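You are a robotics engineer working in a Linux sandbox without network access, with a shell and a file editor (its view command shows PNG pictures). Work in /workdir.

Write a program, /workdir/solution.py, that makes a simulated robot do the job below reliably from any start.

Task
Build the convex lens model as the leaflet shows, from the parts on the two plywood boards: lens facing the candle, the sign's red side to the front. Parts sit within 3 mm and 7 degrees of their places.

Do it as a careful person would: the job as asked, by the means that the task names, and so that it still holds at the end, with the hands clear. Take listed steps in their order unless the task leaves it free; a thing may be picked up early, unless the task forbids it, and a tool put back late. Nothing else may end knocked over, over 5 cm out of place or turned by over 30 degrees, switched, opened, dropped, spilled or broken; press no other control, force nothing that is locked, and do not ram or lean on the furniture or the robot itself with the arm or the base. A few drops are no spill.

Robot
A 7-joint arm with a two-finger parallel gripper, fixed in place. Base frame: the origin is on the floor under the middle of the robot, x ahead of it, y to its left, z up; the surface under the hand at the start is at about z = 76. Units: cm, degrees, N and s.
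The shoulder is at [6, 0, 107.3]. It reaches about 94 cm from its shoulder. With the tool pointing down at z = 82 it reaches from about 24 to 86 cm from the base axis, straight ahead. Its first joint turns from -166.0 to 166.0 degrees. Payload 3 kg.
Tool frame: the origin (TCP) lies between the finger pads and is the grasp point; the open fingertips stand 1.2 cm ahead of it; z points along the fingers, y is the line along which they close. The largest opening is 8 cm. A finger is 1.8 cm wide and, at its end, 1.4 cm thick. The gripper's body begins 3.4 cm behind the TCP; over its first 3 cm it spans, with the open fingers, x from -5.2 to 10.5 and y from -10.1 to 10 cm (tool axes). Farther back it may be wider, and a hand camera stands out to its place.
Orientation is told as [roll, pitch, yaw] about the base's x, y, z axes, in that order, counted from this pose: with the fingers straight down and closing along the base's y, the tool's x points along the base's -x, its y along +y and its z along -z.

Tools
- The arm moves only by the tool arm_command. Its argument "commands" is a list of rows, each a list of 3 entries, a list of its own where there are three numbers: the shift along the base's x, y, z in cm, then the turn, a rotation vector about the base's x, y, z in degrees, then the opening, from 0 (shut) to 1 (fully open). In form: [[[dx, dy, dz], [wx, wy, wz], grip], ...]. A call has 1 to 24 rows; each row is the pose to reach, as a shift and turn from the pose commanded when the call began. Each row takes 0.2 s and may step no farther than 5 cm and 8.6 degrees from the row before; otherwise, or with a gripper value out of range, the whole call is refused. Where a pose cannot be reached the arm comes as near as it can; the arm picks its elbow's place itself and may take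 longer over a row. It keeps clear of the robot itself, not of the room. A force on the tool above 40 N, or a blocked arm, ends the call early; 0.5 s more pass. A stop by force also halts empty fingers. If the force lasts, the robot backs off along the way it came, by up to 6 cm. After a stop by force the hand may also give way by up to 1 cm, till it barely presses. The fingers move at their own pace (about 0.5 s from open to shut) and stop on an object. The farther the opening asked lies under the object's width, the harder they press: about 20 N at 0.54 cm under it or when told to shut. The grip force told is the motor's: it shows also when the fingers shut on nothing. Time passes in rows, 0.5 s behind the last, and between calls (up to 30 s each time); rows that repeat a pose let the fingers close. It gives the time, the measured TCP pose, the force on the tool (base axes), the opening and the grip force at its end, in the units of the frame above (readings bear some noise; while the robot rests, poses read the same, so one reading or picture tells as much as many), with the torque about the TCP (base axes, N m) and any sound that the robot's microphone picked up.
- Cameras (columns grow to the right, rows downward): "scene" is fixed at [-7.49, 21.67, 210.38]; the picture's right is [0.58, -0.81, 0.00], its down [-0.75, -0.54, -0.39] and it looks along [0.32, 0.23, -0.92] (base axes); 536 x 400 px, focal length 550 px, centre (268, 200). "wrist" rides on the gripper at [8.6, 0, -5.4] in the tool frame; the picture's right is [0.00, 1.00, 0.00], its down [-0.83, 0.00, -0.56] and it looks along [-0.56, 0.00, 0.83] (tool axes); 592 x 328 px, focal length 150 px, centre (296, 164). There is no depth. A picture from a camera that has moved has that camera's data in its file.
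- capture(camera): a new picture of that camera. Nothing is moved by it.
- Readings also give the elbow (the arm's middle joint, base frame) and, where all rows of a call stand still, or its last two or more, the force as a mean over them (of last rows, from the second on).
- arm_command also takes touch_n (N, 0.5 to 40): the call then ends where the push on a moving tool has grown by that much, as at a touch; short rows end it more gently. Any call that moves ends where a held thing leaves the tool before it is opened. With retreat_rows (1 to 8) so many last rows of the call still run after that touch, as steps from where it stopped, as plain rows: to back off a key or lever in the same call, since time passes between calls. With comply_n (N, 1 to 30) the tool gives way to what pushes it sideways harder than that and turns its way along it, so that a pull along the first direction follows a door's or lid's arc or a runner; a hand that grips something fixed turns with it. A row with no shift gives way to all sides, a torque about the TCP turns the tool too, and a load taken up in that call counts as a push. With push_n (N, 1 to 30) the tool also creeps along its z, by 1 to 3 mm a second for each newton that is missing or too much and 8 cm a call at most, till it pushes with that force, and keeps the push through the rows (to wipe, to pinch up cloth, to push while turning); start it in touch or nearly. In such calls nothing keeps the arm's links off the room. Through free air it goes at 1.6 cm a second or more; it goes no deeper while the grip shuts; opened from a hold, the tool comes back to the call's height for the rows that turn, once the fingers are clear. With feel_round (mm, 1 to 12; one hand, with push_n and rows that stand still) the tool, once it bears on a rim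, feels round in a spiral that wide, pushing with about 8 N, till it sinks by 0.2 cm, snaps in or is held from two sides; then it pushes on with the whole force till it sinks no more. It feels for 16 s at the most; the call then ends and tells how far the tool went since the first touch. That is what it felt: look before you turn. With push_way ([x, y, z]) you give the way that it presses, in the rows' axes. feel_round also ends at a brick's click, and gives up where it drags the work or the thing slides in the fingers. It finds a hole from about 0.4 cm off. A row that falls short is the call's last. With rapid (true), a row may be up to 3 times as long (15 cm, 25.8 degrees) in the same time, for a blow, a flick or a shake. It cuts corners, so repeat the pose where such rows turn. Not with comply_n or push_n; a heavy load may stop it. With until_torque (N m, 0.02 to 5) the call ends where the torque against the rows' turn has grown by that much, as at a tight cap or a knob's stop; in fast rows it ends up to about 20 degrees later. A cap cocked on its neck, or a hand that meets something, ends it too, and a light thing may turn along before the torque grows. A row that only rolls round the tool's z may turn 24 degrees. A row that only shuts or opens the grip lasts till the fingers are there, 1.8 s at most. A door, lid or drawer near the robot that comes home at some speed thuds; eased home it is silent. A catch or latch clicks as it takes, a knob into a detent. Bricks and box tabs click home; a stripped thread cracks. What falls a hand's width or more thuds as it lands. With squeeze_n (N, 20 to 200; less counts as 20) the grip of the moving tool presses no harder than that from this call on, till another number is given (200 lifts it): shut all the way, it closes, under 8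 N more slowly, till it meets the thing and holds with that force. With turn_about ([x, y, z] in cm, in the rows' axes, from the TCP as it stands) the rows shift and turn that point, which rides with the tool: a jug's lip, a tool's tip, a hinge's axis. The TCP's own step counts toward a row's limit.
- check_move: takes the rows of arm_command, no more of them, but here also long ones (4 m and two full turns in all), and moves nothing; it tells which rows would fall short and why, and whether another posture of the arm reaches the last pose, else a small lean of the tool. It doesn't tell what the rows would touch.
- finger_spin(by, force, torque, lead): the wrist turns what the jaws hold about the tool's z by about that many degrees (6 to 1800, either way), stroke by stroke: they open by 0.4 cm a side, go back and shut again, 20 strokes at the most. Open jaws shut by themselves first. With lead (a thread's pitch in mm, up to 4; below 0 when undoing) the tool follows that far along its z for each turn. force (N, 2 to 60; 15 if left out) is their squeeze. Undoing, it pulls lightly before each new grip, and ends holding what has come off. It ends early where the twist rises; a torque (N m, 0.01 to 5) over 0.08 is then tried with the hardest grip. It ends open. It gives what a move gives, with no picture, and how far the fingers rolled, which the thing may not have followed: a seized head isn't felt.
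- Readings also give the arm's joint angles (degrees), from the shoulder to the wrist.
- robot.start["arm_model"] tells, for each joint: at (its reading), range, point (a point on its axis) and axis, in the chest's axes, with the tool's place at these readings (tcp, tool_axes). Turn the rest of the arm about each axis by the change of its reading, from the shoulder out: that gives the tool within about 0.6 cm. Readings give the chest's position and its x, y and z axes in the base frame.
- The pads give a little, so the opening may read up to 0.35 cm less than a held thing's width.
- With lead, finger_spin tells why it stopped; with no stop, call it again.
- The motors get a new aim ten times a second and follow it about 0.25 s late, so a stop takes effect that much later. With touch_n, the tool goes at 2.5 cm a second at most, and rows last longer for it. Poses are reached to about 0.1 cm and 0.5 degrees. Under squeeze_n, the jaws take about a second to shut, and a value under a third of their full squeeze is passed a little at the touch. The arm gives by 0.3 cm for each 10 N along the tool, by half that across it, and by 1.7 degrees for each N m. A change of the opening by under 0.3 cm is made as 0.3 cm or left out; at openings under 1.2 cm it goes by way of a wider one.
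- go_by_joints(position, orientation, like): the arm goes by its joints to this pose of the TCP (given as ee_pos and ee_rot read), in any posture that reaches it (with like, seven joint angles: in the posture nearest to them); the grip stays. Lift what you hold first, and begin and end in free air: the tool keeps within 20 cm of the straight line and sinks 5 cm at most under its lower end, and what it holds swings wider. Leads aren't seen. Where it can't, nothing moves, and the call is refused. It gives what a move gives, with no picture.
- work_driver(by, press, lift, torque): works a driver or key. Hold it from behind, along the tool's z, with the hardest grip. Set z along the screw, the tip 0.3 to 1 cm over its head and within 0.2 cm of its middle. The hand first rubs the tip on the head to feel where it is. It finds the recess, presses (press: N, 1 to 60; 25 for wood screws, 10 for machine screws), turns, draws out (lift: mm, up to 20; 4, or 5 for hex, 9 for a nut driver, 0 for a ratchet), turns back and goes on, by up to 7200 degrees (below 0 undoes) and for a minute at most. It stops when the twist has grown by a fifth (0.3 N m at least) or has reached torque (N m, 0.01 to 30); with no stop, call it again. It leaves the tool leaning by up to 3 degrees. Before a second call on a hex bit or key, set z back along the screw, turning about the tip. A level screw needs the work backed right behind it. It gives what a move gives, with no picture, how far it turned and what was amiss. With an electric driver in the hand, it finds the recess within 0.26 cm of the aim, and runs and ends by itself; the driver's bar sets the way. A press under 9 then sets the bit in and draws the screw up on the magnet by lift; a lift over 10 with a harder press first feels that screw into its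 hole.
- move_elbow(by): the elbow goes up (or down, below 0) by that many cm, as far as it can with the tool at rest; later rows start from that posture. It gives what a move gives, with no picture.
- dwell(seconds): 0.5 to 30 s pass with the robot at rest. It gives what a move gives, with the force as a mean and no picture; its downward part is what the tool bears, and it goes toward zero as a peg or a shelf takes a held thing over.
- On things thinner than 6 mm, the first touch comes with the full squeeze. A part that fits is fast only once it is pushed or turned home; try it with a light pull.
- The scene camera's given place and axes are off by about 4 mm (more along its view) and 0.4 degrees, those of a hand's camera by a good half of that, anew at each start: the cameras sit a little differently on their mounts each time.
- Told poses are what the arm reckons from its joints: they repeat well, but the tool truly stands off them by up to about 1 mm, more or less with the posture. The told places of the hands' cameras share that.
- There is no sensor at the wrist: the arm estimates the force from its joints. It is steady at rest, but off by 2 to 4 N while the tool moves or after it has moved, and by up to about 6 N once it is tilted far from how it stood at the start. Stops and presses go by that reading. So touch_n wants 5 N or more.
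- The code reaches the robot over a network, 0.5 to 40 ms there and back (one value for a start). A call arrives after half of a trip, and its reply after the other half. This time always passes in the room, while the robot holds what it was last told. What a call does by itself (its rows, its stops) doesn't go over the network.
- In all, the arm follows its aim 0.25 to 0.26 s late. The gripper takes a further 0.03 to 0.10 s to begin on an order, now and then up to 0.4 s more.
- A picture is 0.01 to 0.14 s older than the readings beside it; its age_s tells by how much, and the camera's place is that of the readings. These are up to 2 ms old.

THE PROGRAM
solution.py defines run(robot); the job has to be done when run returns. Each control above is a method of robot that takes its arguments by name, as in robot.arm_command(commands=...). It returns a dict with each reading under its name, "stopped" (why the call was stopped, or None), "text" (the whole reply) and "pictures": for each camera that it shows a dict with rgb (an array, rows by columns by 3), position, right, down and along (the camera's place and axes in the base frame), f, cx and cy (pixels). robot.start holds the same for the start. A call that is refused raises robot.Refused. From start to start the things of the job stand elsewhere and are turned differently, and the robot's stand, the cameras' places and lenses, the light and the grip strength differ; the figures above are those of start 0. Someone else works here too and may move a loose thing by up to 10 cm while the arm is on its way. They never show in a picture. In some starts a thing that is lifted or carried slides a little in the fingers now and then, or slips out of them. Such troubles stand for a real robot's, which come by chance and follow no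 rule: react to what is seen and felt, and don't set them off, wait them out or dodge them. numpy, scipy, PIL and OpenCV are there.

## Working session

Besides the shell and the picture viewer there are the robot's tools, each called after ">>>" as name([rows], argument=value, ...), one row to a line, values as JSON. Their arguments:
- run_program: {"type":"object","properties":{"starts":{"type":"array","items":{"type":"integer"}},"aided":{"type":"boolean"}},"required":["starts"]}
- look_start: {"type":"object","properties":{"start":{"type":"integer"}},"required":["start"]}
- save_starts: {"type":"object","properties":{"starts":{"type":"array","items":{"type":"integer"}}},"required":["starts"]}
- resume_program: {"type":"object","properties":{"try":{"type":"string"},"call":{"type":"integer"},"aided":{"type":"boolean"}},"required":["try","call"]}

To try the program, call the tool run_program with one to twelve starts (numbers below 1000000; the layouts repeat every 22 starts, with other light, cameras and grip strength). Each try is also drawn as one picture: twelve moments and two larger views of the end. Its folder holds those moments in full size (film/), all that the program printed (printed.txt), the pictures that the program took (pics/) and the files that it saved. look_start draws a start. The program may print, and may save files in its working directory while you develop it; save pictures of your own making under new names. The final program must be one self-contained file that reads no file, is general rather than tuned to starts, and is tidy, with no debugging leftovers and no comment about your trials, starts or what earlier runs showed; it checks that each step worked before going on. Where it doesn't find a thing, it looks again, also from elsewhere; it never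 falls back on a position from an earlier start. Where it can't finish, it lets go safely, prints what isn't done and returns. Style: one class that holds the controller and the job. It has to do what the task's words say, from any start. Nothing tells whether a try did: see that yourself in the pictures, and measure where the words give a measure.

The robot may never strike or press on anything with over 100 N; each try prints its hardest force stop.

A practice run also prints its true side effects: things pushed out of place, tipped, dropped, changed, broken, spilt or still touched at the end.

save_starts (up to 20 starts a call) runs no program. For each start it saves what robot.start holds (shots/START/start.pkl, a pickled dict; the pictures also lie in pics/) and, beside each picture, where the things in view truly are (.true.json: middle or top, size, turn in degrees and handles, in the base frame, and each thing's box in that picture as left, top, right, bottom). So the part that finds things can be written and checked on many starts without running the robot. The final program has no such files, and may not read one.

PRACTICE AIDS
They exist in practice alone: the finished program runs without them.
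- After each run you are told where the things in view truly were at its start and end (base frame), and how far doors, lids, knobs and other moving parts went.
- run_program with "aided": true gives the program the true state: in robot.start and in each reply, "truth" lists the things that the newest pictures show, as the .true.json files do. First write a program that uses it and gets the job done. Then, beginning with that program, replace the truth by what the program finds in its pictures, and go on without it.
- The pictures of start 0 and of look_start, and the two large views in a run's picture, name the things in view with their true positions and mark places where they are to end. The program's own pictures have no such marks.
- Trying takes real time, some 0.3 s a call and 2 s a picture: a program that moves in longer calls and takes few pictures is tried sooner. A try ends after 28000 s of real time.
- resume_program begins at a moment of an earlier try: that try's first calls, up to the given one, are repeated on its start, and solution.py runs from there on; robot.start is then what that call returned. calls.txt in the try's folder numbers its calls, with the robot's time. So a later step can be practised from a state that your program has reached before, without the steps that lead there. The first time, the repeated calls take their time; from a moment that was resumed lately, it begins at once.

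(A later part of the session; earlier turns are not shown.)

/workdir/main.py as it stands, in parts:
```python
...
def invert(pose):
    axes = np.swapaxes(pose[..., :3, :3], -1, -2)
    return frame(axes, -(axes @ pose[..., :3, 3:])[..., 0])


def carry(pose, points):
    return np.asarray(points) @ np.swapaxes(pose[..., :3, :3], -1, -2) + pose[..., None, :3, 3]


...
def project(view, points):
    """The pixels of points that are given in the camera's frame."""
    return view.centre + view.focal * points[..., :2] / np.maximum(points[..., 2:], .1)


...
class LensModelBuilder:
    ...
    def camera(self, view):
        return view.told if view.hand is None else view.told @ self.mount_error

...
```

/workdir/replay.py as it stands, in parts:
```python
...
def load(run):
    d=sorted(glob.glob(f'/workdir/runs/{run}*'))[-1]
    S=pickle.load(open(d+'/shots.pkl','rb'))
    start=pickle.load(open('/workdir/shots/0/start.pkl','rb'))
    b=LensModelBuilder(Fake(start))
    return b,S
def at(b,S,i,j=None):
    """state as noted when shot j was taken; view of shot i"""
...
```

>>> run_program(starts=[1049,1050,1051,1052,1053,1054,1055,1056,1057,1058,1059,1060], aided=true)

```text
start 1049: the program ran to its end; ended at 1297 s after 545 calls; force stops 0; side effects: none; picture: runs/037_start1049/film.png
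truly, at the start (base frame, cm): lens model base middle [40.5, 56.9, 77.8], turned -44.0 degrees; slotted block middle [8.9, 79.5, 79.2], turned -112.0 degrees; slotted block middle [18.4, 68.9, 79.2], turned -168.0 degrees; white screen board middle [20.1, 79.5, 82.1], turned -43.0 degrees; red title sign middle [16.5, 75.6, 78.9], turned -43.0 degrees; slit paper cup middle [61.5, 42.9, 81.4], turned 133.0 degrees; round glass lens middle [55.6, 32.5, 78.9], turned -133.0 degrees; green bottle cap middle [75.0, 34.5, 77.7], turned 81.0 degrees; yellow candle middle [61.8, 25.9, 80.0], turned 137.0 degrees; lens parts board middle [61.5, 32.9, 76.8], turned -43.0 degrees
truly, at the end (base frame, cm): lens model base middle [40.5, 56.9, 77.8], turned -44.0 degrees; slotted block middle [27.4, 65.0, 79.1], turned -45.0 degrees; slotted block middle [32.1, 69.8, 79.1], turned 135.0 degrees; white screen board middle [29.8, 67.5, 84.8], turned -135.0 degrees; red title sign middle [41.6, 48.7, 79.8], turned -44.0 degrees; slit paper cup middle [40.0, 57.3, 82.2], turned 44.0 degrees; round glass lens middle [39.9, 57.3, 86.7], turned 46.0 degrees; green bottle cap middle [50.5, 47.1, 78.7], turned 5.0 degrees; yellow candle middle [50.5, 47.1, 81.7], turned -103.0 degrees
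truly, parts that move: lighter trigger slides from 0 (shut) to 8 (open) mm: -0 at the start, -0 to -0 on the way, -0 at the end
The model is built.

start 1050: the program ran to its end; ended at 841 s after 379 calls; force stops 0; side effects: none; picture: runs/037_start1050/film.png
truly, at the start (base frame, cm): lens model base middle [47.5, 50.7, 77.8], turned -40.0 degrees; slotted block middle [15.0, 75.0, 79.2], turned -156.0 degrees; slotted block middle [24.2, 70.1, 79.2], turned 74.0 degrees; white screen board middle [31.0, 77.7, 82.1], turned -45.0 degrees; red title sign middle [27.3, 74.0, 78.9], turned -45.0 degrees; slit paper cup middle [67.9, 34.4, 81.4], turned 24.0 degrees; round glass lens middle [63.4, 23.4, 78.9], turned -122.0 degrees; green bottle cap middle [72.1, 24.9, 78.5], turned -34.0 degrees; yellow candle middle [70.6, 18.0, 80.0], turned 148.0 degrees; lens parts board middle [69.1, 24.9, 76.8], turned -32.0 degrees
truly, at the end (base frame, cm): lens model base middle [47.5, 50.7, 77.8], turned -40.0 degrees; slotted block middle [33.8, 57.7, 79.1], turned 139.0 degrees; slotted block middle [38.2, 62.9, 79.1], turned 139.0 degrees; white screen board middle [36.2, 60.2, 84.8], turned -130.0 degrees; red title sign middle [49.3, 42.7, 79.8], turned -40.0 degrees; slit paper cup middle [47.1, 51.1, 82.2], turned 50.0 degrees; round glass lens middle [47.2, 51.1, 86.7], turned 52.0 degrees; green bottle cap middle [58.2, 41.8, 78.7], turned -64.0 degrees; yellow candle middle [58.2, 41.7, 81.7], turned -127.0 degrees
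truly, parts that move: lighter trigger slides from 0 (shut) to 8 (open) mm: -0 at the start, -0 to -0 on the way, -0 at the end; matchbox tray slides from 0 (shut) to 98 (open) mm: 0 at the start, 0 to 0 on the way, 0 at the end
The model is built.

start 1051: the program ran to its end; ended at 1050 s after 360 calls; force stops 0; side effects: none; picture: runs/037_start1051/film.png
truly, at the start (base frame, cm): lens model base middle [24.2, 48.6, 77.8], turned 149.0 degrees; slotted block middle [-6.7, 67.9, 77.2], turned 106.0 degrees; slotted block middle [1.1, 74.1, 79.2], turned 85.0 degrees; white screen board middle [8.5, 79.0, 82.1], turned -43.0 degrees; red title sign middle [4.9, 75.1, 78.9], turned -43.0 degrees; slit paper cup middle [49.1, 36.3, 81.4], turned -139.0 degrees; round glass lens middle [43.1, 28.7, 78.9], turned -136.0 degrees; green bottle cap middle [59.5, 27.7, 78.5], turned 52.0 degrees; yellow candle middle [48.8, 21.8, 80.0], turned 134.0 degrees; lens parts board middle [49.0, 28.8, 76.8], turned -46.0 degrees; lens model leaflet middle [58.3, 55.9, 90.8], turned -50.0 degrees
truly, at the end (base frame, cm): lens model base middle [24.2, 48.6, 77.8], turned 149.0 degrees; slotted block middle [38.8, 43.8, 79.1], turned -31.0 degrees; slotted block middle [35.3, 38.0, 79.1], turned -32.0 degrees; white screen board middle [37.1, 40.9, 84.8], turned -122.0 degrees; red title sign middle [4.9, 75.2, 78.9], turned -43.0 degrees; slit paper cup middle [40.0, 56.5, 79.0], turned 66.0 degrees; round glass lens middle [43.1, 28.7, 78.9], turned -136.0 degrees; green bottle cap middle [59.5, 27.7, 78.5], turned 52.0 degrees; yellow candle middle [48.8, 21.8, 80.0], turned 134.0 degrees
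truly, parts that move: lighter trigger slides from 0 (shut) to 8 (open) mm: -0 at the start, -0 to -0 on the way, -0 at the end; matchbox tray slides from 0 (shut) to 98 (open) mm: 0 at the start, 0 to 0 on the way, 0 at the end
Not in place: cup, lens, cap, candle, sign

start 1052: the program ran to its end; ended at 1032 s after 447 calls; force stops 0; side effects: none; picture: runs/037_start1052/film.png
truly, at the start (base frame, cm): lens model base middle [44.3, 60.6, 77.8], turned -59.0 degrees; slotted block middle [7.5, 80.2, 79.2], turned -61.0 degrees; slotted block middle [24.7, 74.2, 79.2], turned -27.0 degrees; white screen board middle [23.8, 83.9, 82.1], turned -44.0 degrees; red title sign middle [20.1, 80.1, 78.9], turned -44.0 degrees; slit paper cup middle [65.5, 40.8, 81.4], turned -180.0 degrees; round glass lens middle [56.7, 33.5, 78.9], turned -140.0 degrees; green bottle cap middle [75.3, 35.6, 77.6], turned 132.0 degrees; yellow candle middle [62.0, 26.2, 80.0], turned 130.0 degrees; lens parts board middle [62.6, 33.3, 76.8], turned -50.0 degrees
truly, at the end (base frame, cm): lens model base middle [44.3, 60.6, 77.8], turned -59.0 degrees; slotted block middle [33.7, 71.7, 79.1], turned -58.0 degrees; slotted block middle [39.5, 75.2, 79.1], turned -58.0 degrees; white screen board middle [36.7, 73.2, 84.8], turned -149.0 degrees; red title sign middle [43.4, 52.3, 79.8], turned -59.0 degrees; slit paper cup middle [44.1, 60.9, 82.2], turned -149.0 degrees; round glass lens middle [44.0, 61.0, 86.7], turned 21.0 degrees; green bottle cap middle [51.5, 48.5, 78.7], turned 39.0 degrees; yellow candle middle [51.5, 48.6, 81.7], turned 161.0 degrees; screen parts board middle [19.7, 79.7, 76.8], turned -44.0 degrees
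truly, parts that move: lighter trigger slides from 0 (shut) to 8 (open) mm: -0 at the start, -0 to -0 on the way, -0 at the end
The model is built.

start 1053: the program ran to its end; ended at 2216 s after 569 calls; force stops 0; side effects: lm foot1 on the floor; picture: runs/037_start1053/film.png
truly, at the start (base frame, cm): lens model base middle [30.4, 42.8, 77.8], turned -45.0 degrees; slotted block middle [1.6, 70.4, 79.2], turned 158.0 degrees; slotted block middle [-1.8, 59.7, 77.2], turned 80.0 degrees; white screen board middle [13.9, 69.9, 82.1], turned -45.0 degrees; red title sign middle [10.1, 66.2, 78.9], turned -45.0 degrees; slit paper cup middle [53.9, 30.0, 81.4], turned -62.0 degrees; round glass lens middle [46.9, 21.8, 78.9], turned -140.0 degrees; green bottle cap middle [57.5, 21.3, 78.5], turned -129.0 degrees; yellow candle middle [52.2, 14.5, 80.0], turned 130.0 degrees; lens parts board middle [52.8, 21.6, 76.8], turned -50.0 degrees
truly, at the end (base frame, cm): lens model base middle [30.4, 42.8, 77.8], turned -45.0 degrees; slotted block middle [1.6, 70.4, 79.2], turned 158.0 degrees; white screen board middle [13.9, 69.9, 82.1], turned -45.0 degrees; red title sign middle [10.1, 66.2, 78.9], turned -45.0 degrees; slit paper cup middle [53.9, 30.0, 81.4], turned -62.0 degrees; round glass lens middle [46.9, 21.8, 78.9], turned -140.0 degrees; green bottle cap middle [57.5, 21.3, 78.5], turned -129.0 degrees; yellow candle middle [52.2, 14.5, 80.0], turned 130.0 degrees
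truly, parts that move: lighter trigger slides from 0 (shut) to 8 (open) mm: -0 at the start, -0 to -0 on the way, -0 at the end; matchbox tray slides from 0 (shut) to 98 (open) mm: 0 at the start, 0 to 0 on the way, 0 at the end
Not in place: first block, second block, screen, cup, lens, cap, candle, sign

start 1054: the program ran to its end; ended at 1014 s after 453 calls; force stops 0; side effects: none; picture: runs/037_start1054/film.png
truly, at the start (base frame, cm): lens model base middle [58.4, 16.1, 77.8], turned -88.0 degrees; slotted block middle [53.6, 47.2, 79.2], turned -116.0 degrees; slotted block middle [61.1, 58.6, 77.2], turned 177.0 degrees; white screen board middle [63.2, 46.2, 82.1], turned -92.0 degrees; red title sign middle [57.9, 46.4, 78.9], turned -92.0 degrees; slit paper cup middle [63.7, -19.3, 81.4], turned -151.0 degrees; round glass lens middle [52.5, -11.0, 78.9], turned -176.0 degrees; green bottle cap middle [49.2, -16.1, 78.5], turned 48.0 degrees; yellow candle middle [52.6, -20.0, 80.0], turned 94.0 degrees
truly, at the end (base frame, cm): lens model base middle [58.4, 16.1, 77.8], turned -88.0 degrees; slotted block middle [54.4, 31.0, 79.1], turned -89.0 degrees; slotted block middle [61.2, 31.2, 79.1], turned 91.0 degrees; white screen board middle [57.8, 31.1, 84.8], turned -178.0 degrees; red title sign middle [53.6, 9.4, 79.8], turned -88.0 degrees; slit paper cup middle [58.4, 16.6, 82.2], turned -179.0 degrees; round glass lens middle [58.4, 16.5, 86.7], turned -178.0 degrees; green bottle cap middle [58.8, 2.1, 78.7], turned -16.0 degrees; yellow candle middle [58.8, 2.1, 81.7], turned -148.0 degrees
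truly, parts that move: lighter trigger slides from 0 (shut) to 8 (open) mm: -0 at the start, -0 to -0 on the way, -0 at the end; matchbox tray slides from 0 (shut) to 98 (open) mm: 0 at the start, 0 to 0 on the way, 0 at the end
The model is built.

start 1055: the program ran to its end; ended at 1013 s after 454 calls; force stops 0; side effects: none; picture: runs/037_start1055/film.png
truly, at the start (base frame, cm): lens model base middle [35.2, 53.1, 77.8], turned -36.0 degrees; slotted block middle [3.5, 64.2, 79.2], turned 140.0 degrees; slotted block middle [8.8, 58.9, 77.2], turned 24.0 degrees; white screen board middle [6.4, 74.3, 82.1], turned -44.0 degrees; red title sign middle [2.6, 70.5, 78.9], turned -44.0 degrees; slit paper cup middle [51.6, 31.3, 81.4], turned 18.0 degrees; round glass lens middle [44.7, 22.4, 78.9], turned -139.0 degrees; green bottle cap middle [62.4, 24.3, 77.7], turned -95.0 degrees; yellow candle middle [50.2, 15.2, 80.0], turned 131.0 degrees; lens parts board middle [50.6, 22.3, 76.8], turned -49.0 degrees; lens model leaflet middle [63.4, 57.1, 90.8], turned -46.0 degrees
truly, at the end (base frame, cm): lens model base middle [35.2, 53.1, 77.8], turned -36.0 degrees; slotted block middle [21.1, 59.2, 79.1], turned 143.0 degrees; slotted block middle [25.1, 64.6, 79.1], turned -37.0 degrees; white screen board middle [23.1, 61.9, 84.8], turned -127.0 degrees; red title sign middle [37.6, 45.2, 79.8], turned -36.0 degrees; slit paper cup middle [34.8, 53.5, 82.2], turned 56.0 degrees; round glass lens middle [34.7, 53.4, 86.7], turned 54.0 degrees; green bottle cap middle [46.5, 44.8, 78.7], turned 158.0 degrees; yellow candle middle [46.4, 44.8, 81.7], turned 83.0 degrees; lens parts board middle [50.6, 22.3, 76.8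], turned -49.0 degrees
truly, parts that move: lighter trigger slides from 0 (shut) to 8 (open) mm: -0 at the start, -0 to -0 on the way, -0 at the end; matchbox tray slides from 0 (shut) to 98 (open) mm: 0 at the start, 0 to 0 on the way, 0 at the end
The model is built.

start 1056: the program ran to its end; ended at 1797 s after 619 calls; force stops 0; side effects: none; picture: runs/037_start1056/film.png
truly, at the start (base frame, cm): lens model base middle [38.5, 55.5, 77.8], turned -45.0 degrees; slotted block middle [8.1, 67.2, 79.2], turned 156.0 degrees; slotted block middle [26.5, 77.8, 77.2], turned -127.0 degrees; white screen board middle [15.8, 79.3, 82.1], turned -45.0 degrees; red title sign middle [12.0, 75.5, 78.9], turned -45.0 degrees; slit paper cup middle [56.0, 38.9, 81.4], turned -136.0 degrees; round glass lens middle [51.4, 30.6, 78.9], turned -143.0 degrees; green bottle cap middle [64.7, 24.0, 78.5], turned 9.0 degrees; yellow candle middle [56.4, 23.0, 80.0], turned 127.0 degrees; screen parts board middle [11.7, 75.2, 76.8], turned -45.0 degrees
truly, at the end (base frame, cm): lens model base middle [38.8, 55.6, 77.8], turned -46.0 degrees; slotted block middle [30.9, 68.8, 79.1], turned 133.0 degrees; slotted block middle [26.0, 64.1, 79.1], turned 133.0 degrees; white screen board middle [28.4, 66.4, 84.8], turned 43.0 degrees; red title sign middle [39.7, 47.3, 79.8], turned -46.0 degrees; slit paper cup middle [38.5, 56.0, 82.2], turned 45.0 degrees; round glass lens middle [38.5, 56.2, 86.7], turned 40.0 degrees; green bottle cap middle [48.6, 45.6, 78.7], turned 17.0 degrees; yellow candle middle [48.7, 45.6, 81.7], turned -133.0 degrees
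truly, parts that move: lighter trigger slides from 0 (shut) to 8 (open) mm: -0 at the start, -0 to -0 on the way, -0 at the end; matchbox tray slides from 0 (shut) to 98 (open) mm: 0 at the start, 0 to 0 on the way, 0 at the end
The model is built.

start 1057: the program ran to its end; ended at 1011 s after 442 calls; force stops 0; side effects: none; picture: runs/037_start1057/film.png
truly, at the start (base frame, cm): lens model base middle [29.6, 45.8, 77.8], turned -48.0 degrees; slotted block middle [6.3, 84.6, 77.2], turned 97.0 degrees; slotted block middle [18.2, 70.1, 77.2], turned -58.0 degrees; white screen board middle [11.2, 72.1, 82.1], turned -66.0 degrees; red title sign middle [6.3, 69.9, 78.9], turned -66.0 degrees; slit paper cup middle [60.9, 16.9, 80.8], turned -163.0 degrees; round glass lens middle [45.3, 23.5, 78.9], turned -135.0 degrees; green bottle cap middle [48.4, 19.9, 78.5], turned -105.0 degrees; yellow candle middle [51.3, 16.6, 80.0], turned 135.0 degrees; screen parts board middle [5.8, 69.7, 76.8], turned -66.0 degrees
truly, at the end (base frame, cm): lens model base middle [29.6, 45.8, 77.8], turned -48.0 degrees; slotted block middle [22.1, 59.3, 79.1], turned -47.0 degrees; slotted block middle [17.1, 54.7, 79.1], turned 133.0 degrees; white screen board middle [19.6, 56.8, 84.8], turned 43.0 degrees; red title sign middle [30.2, 37.5, 79.8], turned -48.0 degrees; slit paper cup middle [29.3, 46.2, 82.2], turned -138.0 degrees; round glass lens middle [29.4, 46.1, 86.7], turned -141.0 degrees; green bottle cap middle [39.0, 35.5, 78.7], turned -48.0 degrees; yellow candle middle [39.0, 35.4, 81.7], turned 28.0 degrees
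truly, parts that move: lighter trigger slides from 0 (shut) to 8 (open) mm: -0 at the start, -0 to -0 on the way, -0 at the end; matchbox tray slides from 0 (shut) to 98 (open) mm: 0 at the start, 0 to 0 on the way, 0 at the end
The model is built.

start 1058: the program ran to its end; ended at 1087 s after 486 calls; force stops 0; side effects: none; picture: runs/037_start1058/film.png
truly, at the start (base frame, cm): lens model base middle [35.9, 62.4, 77.8], turned -42.0 degrees; slotted block middle [-3.4, 82.9, 77.2], turned -105.0 degrees; slotted block middle [8.8, 72.5, 79.2], turned -45.0 degrees; white screen board middle [14.4, 83.0, 82.1], turned -45.0 degrees; red title sign middle [10.6, 79.2, 78.9], turned -45.0 degrees; slit paper cup middle [58.2, 44.0, 81.4], turned 40.0 degrees; round glass lens middle [51.5, 39.0, 78.9], turned -140.0 degrees; green bottle cap middle [51.2, 32.7, 78.5], turned 170.0 degrees; yellow candle middle [56.9, 31.7, 80.0], turned 130.0 degrees
truly, at the end (base frame, cm): lens model base middle [35.9, 62.4, 77.8], turned -42.0 degrees; slotted block middle [27.1, 75.0, 79.1], turned 139.0 degrees; slotted block middle [22.5, 70.0, 79.1], turned -41.0 degrees; white screen board middle [24.8, 72.6, 84.8], turned -132.0 degrees; red title sign middle [37.4, 54.2, 79.8], turned -43.0 degrees; slit paper cup middle [35.6, 62.7, 82.2], turned -132.0 degrees; round glass lens middle [35.6, 62.7, 86.7], turned -132.0 degrees; green bottle cap middle [46.2, 52.9, 78.7], turned -79.0 degrees; yellow candle middle [46.3, 52.9, 81.7], turned 31.0 degrees
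truly, parts that move: lighter trigger slides from 0 (shut) to 8 (open) mm: -0 at the start, -0 to -0 on the way, -0 at the end; matchbox tray slides from 0 (shut) to 98 (open) mm: 0 at the start, 0 to 0 on the way, 0 at the end
The model is built.

start 1059: the program ran to its end; ended at 1006 s after 203 calls; force stops 0; side effects: lm foot1 on the floor; picture: runs/037_start1059/film.png
truly, at the start (base frame, cm): lens model base middle [35.0, 51.2, 77.8], turned -32.0 degrees; slotted block middle [1.0, 73.5, 79.2], turned -95.0 degrees; slotted block middle [10.9, 84.6, 79.2], turned 10.0 degrees; white screen board middle [16.7, 77.4, 82.1], turned -45.0 degrees; red title sign middle [13.0, 73.6, 78.9], turned -45.0 degrees; slit paper cup middle [59.8, 32.0, 81.4], turned 94.0 degrees; round glass lens middle [50.1, 24.8, 78.9], turned -122.0 degrees; green bottle cap middle [54.8, 14.0, 77.5], turned -25.0 degrees; yellow candle middle [57.4, 19.5, 80.0], turned 148.0 degrees; lens parts board middle [55.8, 26.4, 76.8], turned -32.0 degrees
truly, at the end (base frame, cm): lens model base middle [35.0, 51.2, 77.8], turned -32.0 degrees; slotted block middle [1.0, 73.5, 79.2], turned -95.0 degrees; white screen board middle [17.1, 77.8, 82.1], turned -45.0 degrees; red title sign middle [13.0, 73.6, 78.9], turned -45.0 degrees; slit paper cup middle [59.8, 32.0, 81.4], turned 94.0 degrees; round glass lens middle [50.1, 24.8, 78.9], turned -122.0 degrees; green bottle cap middle [54.8, 14.0, 77.5], turned -25.0 degrees; yellow candle middle [57.4, 19.5, 80.0], turned 148.0 degrees
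truly, parts that move: lighter trigger slides from 0 (shut) to 8 (open) mm: -0 at the start, -0 to -0 on the way, -0 at the end; matchbox tray slides from 0 (shut) to 98 (open) mm: 0 at the start, 0 to 0 on the way, 0 at the end
Not in place: first block, second block, screen, cup, lens, cap, candle, sign

start 1060: the program ran to its end; ended at 877 s after 393 calls; force stops 0; side effects: none; picture: runs/037_start1060/film.png
truly, at the start (base frame, cm): lens model base middle [42.6, 50.6, 77.8], turned -41.0 degrees; slotted block middle [17.6, 76.4, 79.2], turned -64.0 degrees; slotted block middle [12.5, 72.8, 79.2], turned 127.0 degrees; white screen board middle [20.6, 76.5, 82.1], turned -58.0 degrees; red title sign middle [16.1, 73.7, 78.9], turned -58.0 degrees; slit paper cup middle [64.5, 33.7, 81.4], turned 46.0 degrees; round glass lens middle [58.3, 28.0, 78.9], turned -134.0 degrees; green bottle cap middle [72.6, 29.9, 78.5], turned -152.0 degrees; yellow candle middle [64.3, 21.3, 80.0], turned 136.0 degrees; screen parts board middle [15.7, 73.4, 76.8], turned -58.0 degrees
truly, at the end (base frame, cm): lens model base middle [42.6, 50.6, 77.8], turned -41.0 degrees; slotted block middle [29.1, 57.9, 79.1], turned 138.0 degrees; slotted block middle [33.6, 63.0, 79.1], turned 138.0 degrees; white screen board middle [31.3, 60.4, 84.8], turned 48.0 degrees; red title sign middle [44.3, 42.6, 79.8], turned -41.0 degrees; slit paper cup middle [42.3, 50.9, 82.2], turned -131.0 degrees; round glass lens middle [42.3, 51.0, 86.7], turned 49.0 degrees; green bottle cap middle [53.2, 41.4, 78.7], turned -70.0 degrees; yellow candle middle [53.1, 41.3, 81.7], turned -62.0 degrees
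truly, parts that move: lighter trigger slides from 0 (shut) to 8 (open) mm: -0 at the start, -0 to -0 on the way, -0 at the end; matchbox tray slides from 0 (shut) to 98 (open) mm: 0 at the start, 0 to 0 on the way, 0 at the end
The model is built.
```

```bash
cd /workdir && python3 verdict.py 037; for s in 1053 1059; do echo == $s; grep -E "PLAN|TROUBLE|picked|sag|STOP|SCOUT|INSPECT|DROP|LOWER" runs/037_start$s/log.txt | cut -c1-150 | head -14; done; echo == 1051; grep -E "PLAN|TROUBLE|picked|sag|STOP|SCOUT|INSPECT|DROP|LOWER" runs/037_start1051/log.txt | sed -n '/DROPPED cup/,$p' | cut -c1-150 | head -12; grep -h DROPPED runs/037*/log.txt | awk '{print $3,$4,$5,$6,$7}' | sort | tr '\n' ';'
```

```text
037_start1049 ('1297', '370') L 13 | len 2.3mm t0 y0 | redo le le le le fi  | ['emulated drop', 'emulated drop', "the second block wasn't made out", "the second block wasn't made out"]  
037_start1050 ('842', '197') L 8 | scr 2.4mm t2 y-0 | redo  | ["the first block didn't come up", 'emulated drop', 'emulated drop', 'emulated drop']  
037_start1051 ('1050', '409') L 5 | cup 176.8mm t7 y7, len 280.6mm t0 y0, cap 550.2mm t0 y0, can 499.8mm t0 y0, sig 249.2mm t0 y-12 | redo  | ['emulated drop', 'emulated drop', 'emulated drop', 'no grip takes the cup to its place'] NOT DONE 
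037_start1052 ('1032', '244') L 13 | scr 3.0mm t3 y0, len 0.7mm t5 y0 | redo le  | ['emulated drop', 'emulated drop', 'emulated drop', 'emulated drop']  
037_start1053 ('2216', '1262') L 0 | fir 252.0mm t0 y23, sec 250.5mm t0 y23, scr 177.6mm t2 y-0, cup 272.7mm t0 y-17, len 283.2mm t0 y0, cap 207.3mm t0 y0, can 220.0mm t0 y0, sig 382.2mm t0 y-0 | redo  | ['emulated drop', "the first block wasn't made out", "the first block wasn't made out", "the first block wasn't made out"] NOT DONE 
037_start1054 ('1014', '214') L 13 |  | redo sc  | ['emulated drop', 'emulated drop', "the cup didn't come up", 'emulated drop']  
037_start1055 ('1013', '223') L 13 |  | redo  | ['emulated drop', 'emulated drop', 'emulated drop', 'emulated drop']  
037_start1056 ('1797', '796') L 11 | len 2.4mm t2 y0, sig 1.3mm t4 y-0 | redo  | ['emulated drop', "the first block wasn't made out", "the first block wasn't made out", "the first block wasn't made out"]  
037_start1057 ('1011', '234') L 12 | len 1.8mm t4 y0, sig 1.0mm t4 y0 | redo  | ['emulated drop', 'emulated drop', 'emulated drop', 'emulated drop']  
037_start1058 ('1087', '246') L 13 |  | redo  | ['emulated drop', 'emulated drop', 'emulated drop', 'emulated drop']  
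037_start1059 ('1006', '699') L 0 | fir 258.0mm t0 y27, sec 259.8mm t0 y27, scr 195.0mm t4 y-13, cup 318.9mm t0 y36, len 318.4mm t0 y0, cap 307.9mm t3 y0, can 264.7mm t0 y0, sig 391.2mm t0 y-13 | redo  | ['emulated drop', "the first block wasn't made out", 'no grip takes the first block to i', 'no grip takes the first block to i'] NOT DONE 
037_start1060 ('877', '196') L 11 |  | redo  | ['emulated drop', 'emulated drop', 'emulated drop', 'emulated drop']  
== 1053
52    STOP stopped in row 17: touch;'s line, as far alon [-0.4, -0.6, 1.3] None w 1.52
120 PLAN first block [-1.73 59.82 77.32] h44.5 t90.0 tool tilt 10.0 grip [ 1.1 -0.   0.2] station [26.49 50.96 80.34] h-0.0 t20.0
140  picked w 2.37 18.2
147 DROPPED first block [14.3  56.7  87.51] h10.3 t52.2
147 TROUBLE emulated drop
155 SCOUT first block [ 1.18 67.56 79.92] h78.7 t25.0 true [([1.6, 70.4, 79.2], 158.0, 0)]
224 SCOUT first block [25.66 44.32 80.47] h-40.4 t98.2 true [([1.6, 70.4, 79.2], 158.0, 0)]
253 SCOUT first block [47.46 31.67 77.45] h36.3 t90.8 true [([1.6, 70.4, 79.2], 158.0, 0)]
344 SCOUT first block [27.92 45.99 80.68] h-38.2 t147.7 true [([1.6, 70.4, 79.2], 158.0, 0)]
397 SCOUT first block [47.91 31.77 77.82] h178.3 t69.4 true [([1.6, 70.4, 79.2], 158.0, 0)]
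440 SCOUT first block [30.8  41.22 81.63] h69.4 t77.5 true [([1.6, 70.4, 79.2], 158.0, 0)]
513 SCOUT first block [28.41 46.89 80.53] h-45.1 t76.4 true [([1.6, 70.4, 79.2], 158.0, 0)]
513 TROUBLE the first block wasn't made out
600 SCOUT first block [26.39 45.01 80.54] h-51.0 t77.6 true [([1.6, 70.4, 79.2], 158.0, 0)]
== 1059
50    STOP stopped in row 20: touch;'s line, as far alon [-1.1, -0.8, 0.2] None w 1.49
122 PLAN first block [10.93 84.62 79.24] h10.3 t0.0 tool tilt 27.0 grip [-1.1 -0.3  1.2] station [26.22 53.29 80.04] h180.0 t0.0
144  picked w 2.35 20.2
154 DROPPED first block [20.13 71.16 98.45] h-64.3 t29.3
154 TROUBLE emulated drop
210 SCOUT first block [31.79 54.99 80.54] h-84.6 t104.3 true [([1.0, 73.5, 79.2], -95.0, 0)]
290 SCOUT first block [31.98 54.66 80.51] h-7.8 t110.6 true [([1.0, 73.5, 79.2], -95.0, 0)]
374 SCOUT first block [31.9  54.16 80.31] h-20.4 t102.7 true [([1.0, 73.5, 79.2], -95.0, 0)]
400 SCOUT first block [21.28 75.69 79.26] h146.3 t81.6 true [([1.0, 73.5, 79.2], -95.0, 0)]
506 SCOUT first block [78.97 12.13 77.64] h-0.7 t180.0 true [([1.0, 73.5, 79.2], -95.0, 0)]
531 SCOUT first block [93.82  4.37 77.24] h141.2 t90.0 true [([1.0, 73.5, 79.2], -95.0, 0)]
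556 SCOUT first block [112.92  11.79  77.64] h50.6 t0.0 true [([1.0, 73.5, 79.2], -95.0, 0)]
556 TROUBLE the first block wasn't made out
600 SCOUT first block [120.1   12.18  77.24] h-133.9 t90.0 true [([1.0, 73.5, 79.2], -95.0, 0)]
== 1051
559 DROPPED cup [ 24.48  48.42 101.03] h59.2 t0.0
559 TROUBLE emulated drop
568 SCOUT cup [37.48 59.69 79.54] h31.5 t97.0 true [([40.0, 56.5, 79.0], 66.0, 97)]
605 PLAN cup none
605 PLAN cup none
605 TROUBLE no grip takes the cup to its place
640 PLAN cup none
640 PLAN cup none
640 TROUBLE no grip takes the cup to its place
674 PLAN cup none
674 PLAN cup none
674 TROUBLE no grip takes the cup to its place
cap [ 52.87 -11.36 83.06];cap [44.62 28.04 83.13] h102.0;cap [46.57 44.79 83.18] h-66.0;cap [46.79 51.84 83.22] h-74.2;cap [53.8 59.44 99.01] h-134.7;cap [61.57 30.33 83.15] h-126.6;cap [62.71 37.03 83.03] h84.8;cap [69.13 29.61 83. ];cap [73.1 34.26 83.11] h-122.0;cup [ 24.48 48.42 101.03];cup [43.03 52.79 82.77] h5.0;cup [43.23 45.02 82.6 ];cup [44.11 60.9 82.99] h30.9;cup [48.71 52.74 82.63] h78.1;cup [50.25 52.66 82.41] h43.0;cup [50.48 46.48 82.65] h47.7;cup [51.8 30.49 83.19] h-97.1;cup [56.37 22.45 82.91] h-122.0;cup [56.78 44.91 82.59] h38.8;first block [ 2.36 68.42;first block [-0.44 66.94 86.83];first block [14.3 56.7 87.51];first block [14.88 63.69 86.82];first block [20.13 71.16 98.45];first block [26.27 62.04 87.24];first block [29.15 68.07 83.66];first block [30.48 68.6 83.78];first block [32.13 69.77 86.7;first block [32.98 61.74 84.72];first block [38.41 75.13 86.82];first block [51.52 42.82 86.37];second block [ 26.44 64.17;second block [ 7.91 65.4;second block [-4.43 72.64 83.35];second block [15.06 71.71 86.61];second block [17.95 60.44 83.67];second block [24.38 77.29 93.48];second block [26.72 65.89 83.6;second block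 [27.38 64.93 86.86];second block [33.73 71.62 83.7;second block [54.69 37.76 83.72];
```

View /workdir/runs/037_start1059/film.png

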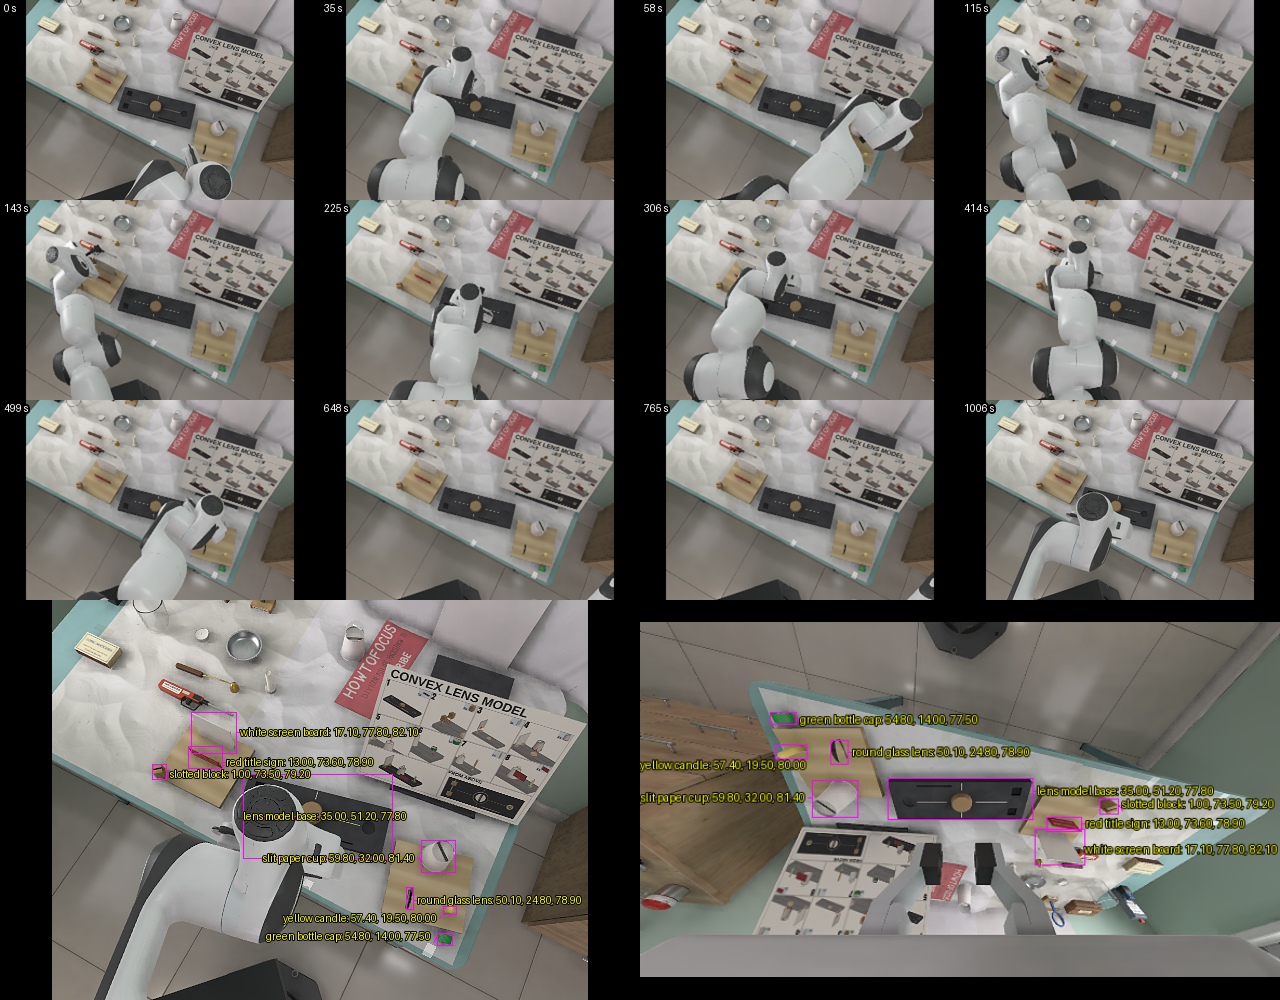

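```bash
cd /workdir && sed -n '/DROPPED second/,$p' runs/037_start1049/log.txt | grep -v "measure\|in hand" | cut -c1-140 | head -32; echo; sed -n '/DROPPED first/,$p' runs/037_start1056/log.txt | grep -v "measure\|in hand" | cut -c1-140 | head -24;  grep -E "TROUBLE|STOP|PLAN" runs/037_start1056/log.txt | cut -c1-140 | head -24
```

```text
258 DROPPED second block [27.38 64.93 86.86] h135.8 t0.2
258 TROUBLE emulated drop
266  locate second block [32, 33] 28 [23.23 68.31 78.72] h175.3 t94.7 seat0 ['1.54/2.59', '1.19/2.69']
266 SCOUT second block [23.23 68.31 78.72] h175.3 t94.7 true [([23.2, 68.4, 78.8], -44.0, 65)]
281  locate second block [34] 12 [23.32 68.37 78.85] h-131.0 t90.0 seat0 ['0.58/1.30', '0.39/0.74']
288  locate second block [34, 35] 2.5 None []
288  locate second block [35] 12 [23.38 68.38 79.66] h105.8 t146.7 seat0 ['0.55/1.13', '0.43/1.13']
297  locate second block [35, 36] 2.5 [23.12 68.61 78.89] h96.0 t90.0 seat0 ['0.86/2.50', '0.71/2.50']
303  locate second block [35, 36, 37] 2.5 None []
303  locate second block [37] 12 [23.48 68.2  78.91] h-24.5 t81.2 seat0 ['0.65/1.47', '0.46/1.01']
312  locate second block [37, 38] 2.5 None []
312  locate second block [38] 12 [23.13 68.58 78.81] h-58.9 t90.0 seat0 ['0.64/0.97', '0.50/0.88']
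320  locate second block [38, 39] 2.5 None []
320  locate second block [39] 12 [23.33 68.2  78.85] h141.4 t75.5 seat0 ['0.93/1.37', '0.47/1.42']
328  locate second block [39, 40] 2.5 None []
328  locate second block [40] 12 [23.14 68.61 78.82] h-71.3 t90.0 seat0 ['0.63/0.97', '0.54/1.32']
336  locate second block [40, 41] 2.5 None []
336  locate second block [41] 12 [23.29 68.35 78.85] h66.3 t90.0 seat0 ['0.59/1.47', '0.42/1.41']
336 TROUBLE the second block wasn't made out
345  locate second block [42] 12 [23.33 68.3  78.95] h-19.5 t82.1 seat0 ['0.72/1.30', '0.40/1.31']
352  locate second block [42, 43] 2.5 None []
352  locate second block [43] 12 [23.37 67.74 79.69] h120.8 t110.5 seat0 ['0.41/0.90', '0.40/1.30']
362  locate second block [43, 44] 2.5 None []
362  locate second block [44] 12 [23.41 68.35 78.89] h-129.3 t87.3 seat0 ['0.54/1.39', '0.39/1.50']
372  locate second block [44, 45] 2.5 None []
372  locate second block [45] 12 [23.25 67.66 79.93] h135.4 t115.2 seat0 ['0.39/1.12', '0.38/0.82']
381  locate second block [45, 46] 2.5 None []
381  locate second block [46] 12 [23.1  68.44 78.83] h-146.3 t90.0 seat0 ['0.66/1.20', '0.66/1.08']
388  locate second block [46, 47] 2.5 None []
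388  locate second block [47] 12 [23.55 68.06 79.06] h-142.8 t90.1 seat0 ['0.58/1.41', '0.35/1.00']
397  locate second block [47, 48] 2.5 None []
397  locate second block [48] 12 [23.14 68.58 78.83] h154.4 t90.0 seat0 ['0.61/0.96', '0.51/1.08']

136 DROPPED first block [30.48 68.6  83.78] h134.8 t0.3
136 TROUBLE emulated drop
144  locate first block [16, 17] 28 None []
170  locate first block [18, 19] 28 [31.03 68.96 80.29] h54.0 t141.0 seat0 ['0.52/2.18', '0.23/3.12']
170 SCOUT first block [31.03 68.96 80.29] h54.0 t141.0 true [([31.0, 68.7, 79.7], 117.0, 54)]
184  locate first block [20] 12 [31.6  68.88 80.42] h-118.4 t86.9 seat0 ['0.79/1.06', '0.53/1.08']
190  locate first block [20, 21] 2.5 None []
190  locate first block [21] 12 [31.37 68.39 80.4 ] h-172.6 t130.7 seat0 ['0.63/1.18', '0.52/0.94']
198  locate first block [21, 22] 2.5 None []
198  locate first block [22] 12 [31.36 69.2  80.64] h-142.6 t99.3 seat0 ['0.75/1.07', '0.57/1.07']
205  locate first block [22, 23] 2.5 None []
205  locate first block [23] 12 [31.39 68.65 80.5 ] h-56.0 t77.0 seat0 ['0.55/1.20', '0.54/1.09']
213  locate first block [23, 24] 2.5 None []
213  locate first block [24] 12 [31.62 69.09 80.67] h-110.4 t83.3 seat0 ['0.76/1.07', '0.59/1.10']
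221  locate first block [24, 25] 2.5 None []
221  locate first block [25] 12 [31.15 68.53 80.49] h113.9 t51.2 seat0 ['0.59/1.41', '0.48/1.10']
229  locate first block [25, 26] 2.5 None []
229  locate first block [26] 12 [31.31 68.94 80.39] h-83.5 t69.6 seat0 ['0.58/1.50', '0.53/0.95']
238  locate first block [26, 27] 2.5 None []
238  locate first block [27] 12 [31.17 68.69 80.18] h-66.1 t57.3 seat0 ['0.75/1.46', '0.50/1.11']
238 TROUBLE the first block wasn't made out
246  locate first block [28] 12 [31.27 68.73 80.14] h-63.0 t54.0 seat0 ['1.08/1.44', '0.36/1.28']
253  locate first block [28, 29] 2.5 None []
253  locate first block [29] 12 [30.9  69.   80.45] h118.2 t57.4 seat0 ['0.69/1.15', '0.62/1.84']
45    STOP stopped in row 19: touch;'s line, as far alon [1.6, -1.4, 0.6] None w 1.51
113 PLAN first block [ 8.18 67.28 79.25] h156.7 t0.1 tool tilt 0.0 grip [0.  0.  1.1] station None
136 TROUBLE emulated drop
238 TROUBLE the first block wasn't made out
303 TROUBLE the first block wasn't made out
365 TROUBLE the first block wasn't made out
435 TROUBLE the first block wasn't made out
504 TROUBLE the first block wasn't made out
575 TROUBLE the first block wasn't made out
748 TROUBLE the first block wasn't made out
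778 PLAN first block [31.22 68.53 80.39] h117.0 t126.4 tool tilt 20.0 grip [ 0.5  0.2 -0.5] station [ 3.86 75.12 79.2 ] h-30.0 t180.0
812 TROUBLE the fingers didn't close on the first block as they should
918 TROUBLE the first block wasn't made out
989 TROUBLE the first block wasn't made out
1032 PLAN first block [31.17 68.57 79.64] h77.4 t90.0 tool tilt 10.0 grip [-1.3  0.   0.2] station [ 7.73 71.22 79.51] h0.0 t20.0
1082 PLAN first block [ 6.43 71.28 78.89] h-77.8 t90.0 tool tilt 60.0 grip [-0.6  0.   1.1] station None
1150 PLAN second block [26.55 77.8  77.26] h-167.1 t89.9 tool tilt 5.0 grip [ 0.7 -0.  -0.1] station [ 7.73 71.22 78.8 ] h-28.9 t90.0
1178 TROUBLE emulated drop
1220 PLAN second block [22.22 81.4  77.34] h19.8 t90.0 tool tilt 16.0 grip [-1.2 -0.3  0.4] station [30.87 59.64 79.68] h180.0 t90.0
1268    STOP stopped in row 6: touch;'s line, as far along [0.3, 0.9, 2.4] None w 2.38
1283 PLAN second block [31.12 59.61 79.74] h-155.0 t90.0 tool tilt 60.0 grip [-0.6  0.   1.1] station None
1325    STOP stopped in row 7: touch;'s line, as far along [2.2, 0.1, 1.3] None w 2.38
1333    STOP stopped in row 14: touch;'s line, as far alon [1.6, 0.5, 2.1] None w 2.38
1350 PLAN screen [15.79 79.3  82.23] h-44.7 t2.1 tool tilt 10.0 grip [0.  0.  3.8] station None
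```

```bash
cd /workdir && cat > t35.py <<'E'
from replay import *
ims=[]
for run,ids,p in eval(sys.argv[1]):
    b,S=load(run)
    for i in ids:
        v=at(b,S,i); u=project(v,carry(invert(b.camera(v)),[p]))[0].astype(int); r=45
        im=cv2.copyMakeBorder(v.rgb[:,:,::-1],200,200,200,200,cv2.BORDER_CONSTANT)[u[1]+200-r:u[1]+200+r,u[0]+200-r:u[0]+200+r]
        ims.append((255*(cv2.resize(im,(270,270),interpolation=cv2.INTER_CUBIC)/255.)**.7).astype(np.uint8))
ims+=[ims[0]*0]*(-len(ims)%4)
cv2.imwrite('v/a.png',np.vstack([np.hstack(ims[i:i+4]) for i in range(0,len(ims),4)]))
E
python3 t35.py "[('037_start1049',[34,35,36,37],(23.2,68.4,78.8)),('037_start1056',[20,21,22,27],(31,68.7,79.7))]"
```

```text
(no output)
```

View /workdir/v/a.png

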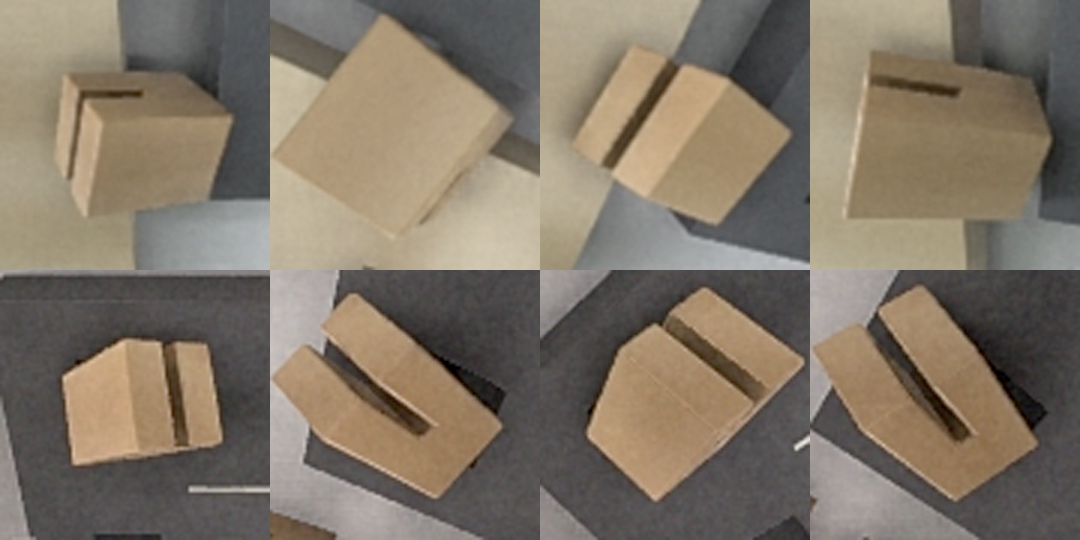

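```bash
cd /workdir && python3 - <<'E'
import glob,re,os
n=0
for d in sorted(glob.glob('runs/0[2-3]*')):
    f=d+'/log.txt'
    if not os.path.exists(f): continue
    L=open(f).read().split('\n'); n+=1
    for k,l in enumerate(L):
        if ('slipped out' in l or ('TROUBLE' in l and ('held thing' in l or "didn't come up" in l))) and not any('DROPPED' in x for x in L[max(k-2,0):k]):
            pl=[x for x in L[:k] if 'PLAN' in x]
            sc=[x for x in L[k:k+12] if 'SCOUT' in x or 'locate' in x]
            print(d[5:],l[:46],'|',pl[-1][:42] if pl else '','|',sc[0].split('[')[-2][:30] if sc and sc[0].count('[')>1 else '')
print(n)
E
```

```text
024_start6 164 TROUBLE the arm stopped on its way: stoppe | 140 PLAN first block [22.44 69.82 79.32] h | 35.61 63.26 77.29] h-143.6 t90
024_start6 249 TROUBLE the arm stopped on its way: stoppe | 229 PLAN first block [35.29 53.69 80.08] h | 46.5  47.3  80.07] h35.4 t0.0 
025_start6 625 TROUBLE the cup didn't come up | 610 PLAN cup [41.28 48.92 78.6 ] h67.7 t0. | 85, 86] 28 None 
026_start17 121 TROUBLE the first block didn't come up | 103 PLAN first block [-6.7  67.96 77.28] h | -7.05 67.99 77.19] h169.2 t90.
026_start17 399 TROUBLE the arm stopped on its way: stoppe | 268 PLAN second block [ 1.12 74.19 79.24]  | 38.33 40.47 79.59] h14.2 t90.0
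026_start17 1512 TROUBLE the cup didn't come up | 1500 PLAN cup [24.51 47.95 78.51] h-121.1  | 226, 227] 28 None 
029_start12 269 TROUBLE the arm stopped on its way: stoppe | 245 PLAN second block [-0.25 66.52 79.17]  | 14.55 60.15 80.02] h150.0 t0.0
029_start17 142 TROUBLE the first block didn't come up | 123 PLAN first block [-6.72 67.92 77.32] h | -7.45 67.69 77.22] h168.5 t90.
031_start110 331 TROUBLE the arm stopped on its way: stoppe | 308 PLAN second block [31.2  59.44 80.05]  | 28.95 61.07 80.02] h54.0 t0.0 
031_start113 383 TROUBLE the arm stopped on its way: stoppe | 362 PLAN cup [59.81 31.86 77.67] h93.6 t0. | 26.3  52.96 78.52] h119.7 t0.1
031_start118 510 TROUBLE the arm stopped on its way: stoppe | 489 PLAN cup [59.44 27.22 77.71] h-9.5 t0. | 45.93 43.27 78.55] h34.6 t0.1 
031_start118 553 TROUBLE the cup didn't come up | 537 PLAN cup [45.92 43.29 78.56] h34.7 t0. | 45.88 43.3  78.5 ] h34.7 t0.0 
032_start1002 199 TROUBLE the arm stopped on its way: stoppe | 176 PLAN first block [55.55 27.86 79.31] h | 20.57 64.54 79.18] h-44.7 t0.0
032_start1009 232 TROUBLE the arm stopped on its way: stoppe | 174 PLAN first block [27.15 50.85 80.06] h | 22.15 54.53 80.03] h116.2 t0.0
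033_start1011 184 TROUBLE the first block didn't come up | 168 PLAN first block [-2.47 66.33 79.22] h | -5.7  60.68 77.19] h-12.2 t90.
033_start1013 551 TROUBLE the arm stopped on its way: stoppe | 523 PLAN cup [60.   17.84 77.35] h17.5 t21 | 21.87 49.99 78.46] h120.1 t0.1
033_start1015 467 TROUBLE the cap didn't come up | 447 PLAN cap [54.75 13.81 77.53] h-124.9 t | 55.2  15.16 77.75] h178.2 t67.
034_start1027 393 TROUBLE the cup didn't come up | 377 PLAN cup [51.36 50.7  78.54] h76.4 t0. | 32.65 60.55 78.5 ] h120.0 t0.0
035_start1034 161 TROUBLE the arm stopped on its way: stoppe | 137 PLAN cup [56.01 38.83 77.64] h43.8 t0. | 30.38 59.31 78.51] h0.0 t0.0 s
035_start1035 157 TROUBLE the arm stopped on its way: stoppe | 136 PLAN cup [59.84 17.91 77.46] h17.1 t23 | 45.79 41.54 79.6 ] h-161.2 t97
036_start1048 145 TROUBLE the cup didn't come up | 129 PLAN cup [66.7  37.69 77.71] h117.8 t0 | 57.67 47.74 78.48] h73.6 t0.1 
037_start1050 139 TROUBLE the first block didn't come up | 122 PLAN first block [24.17 70.12 79.21] h | 24.12 70.15 79.2 ] h73.6 t0.0 
037_start1054 621 TROUBLE the cup didn't come up | 603 PLAN cup [ 63.75 -19.44  77.68] h-151. | 59.26 16.47 79.33] h56.3 t13.3
121
```

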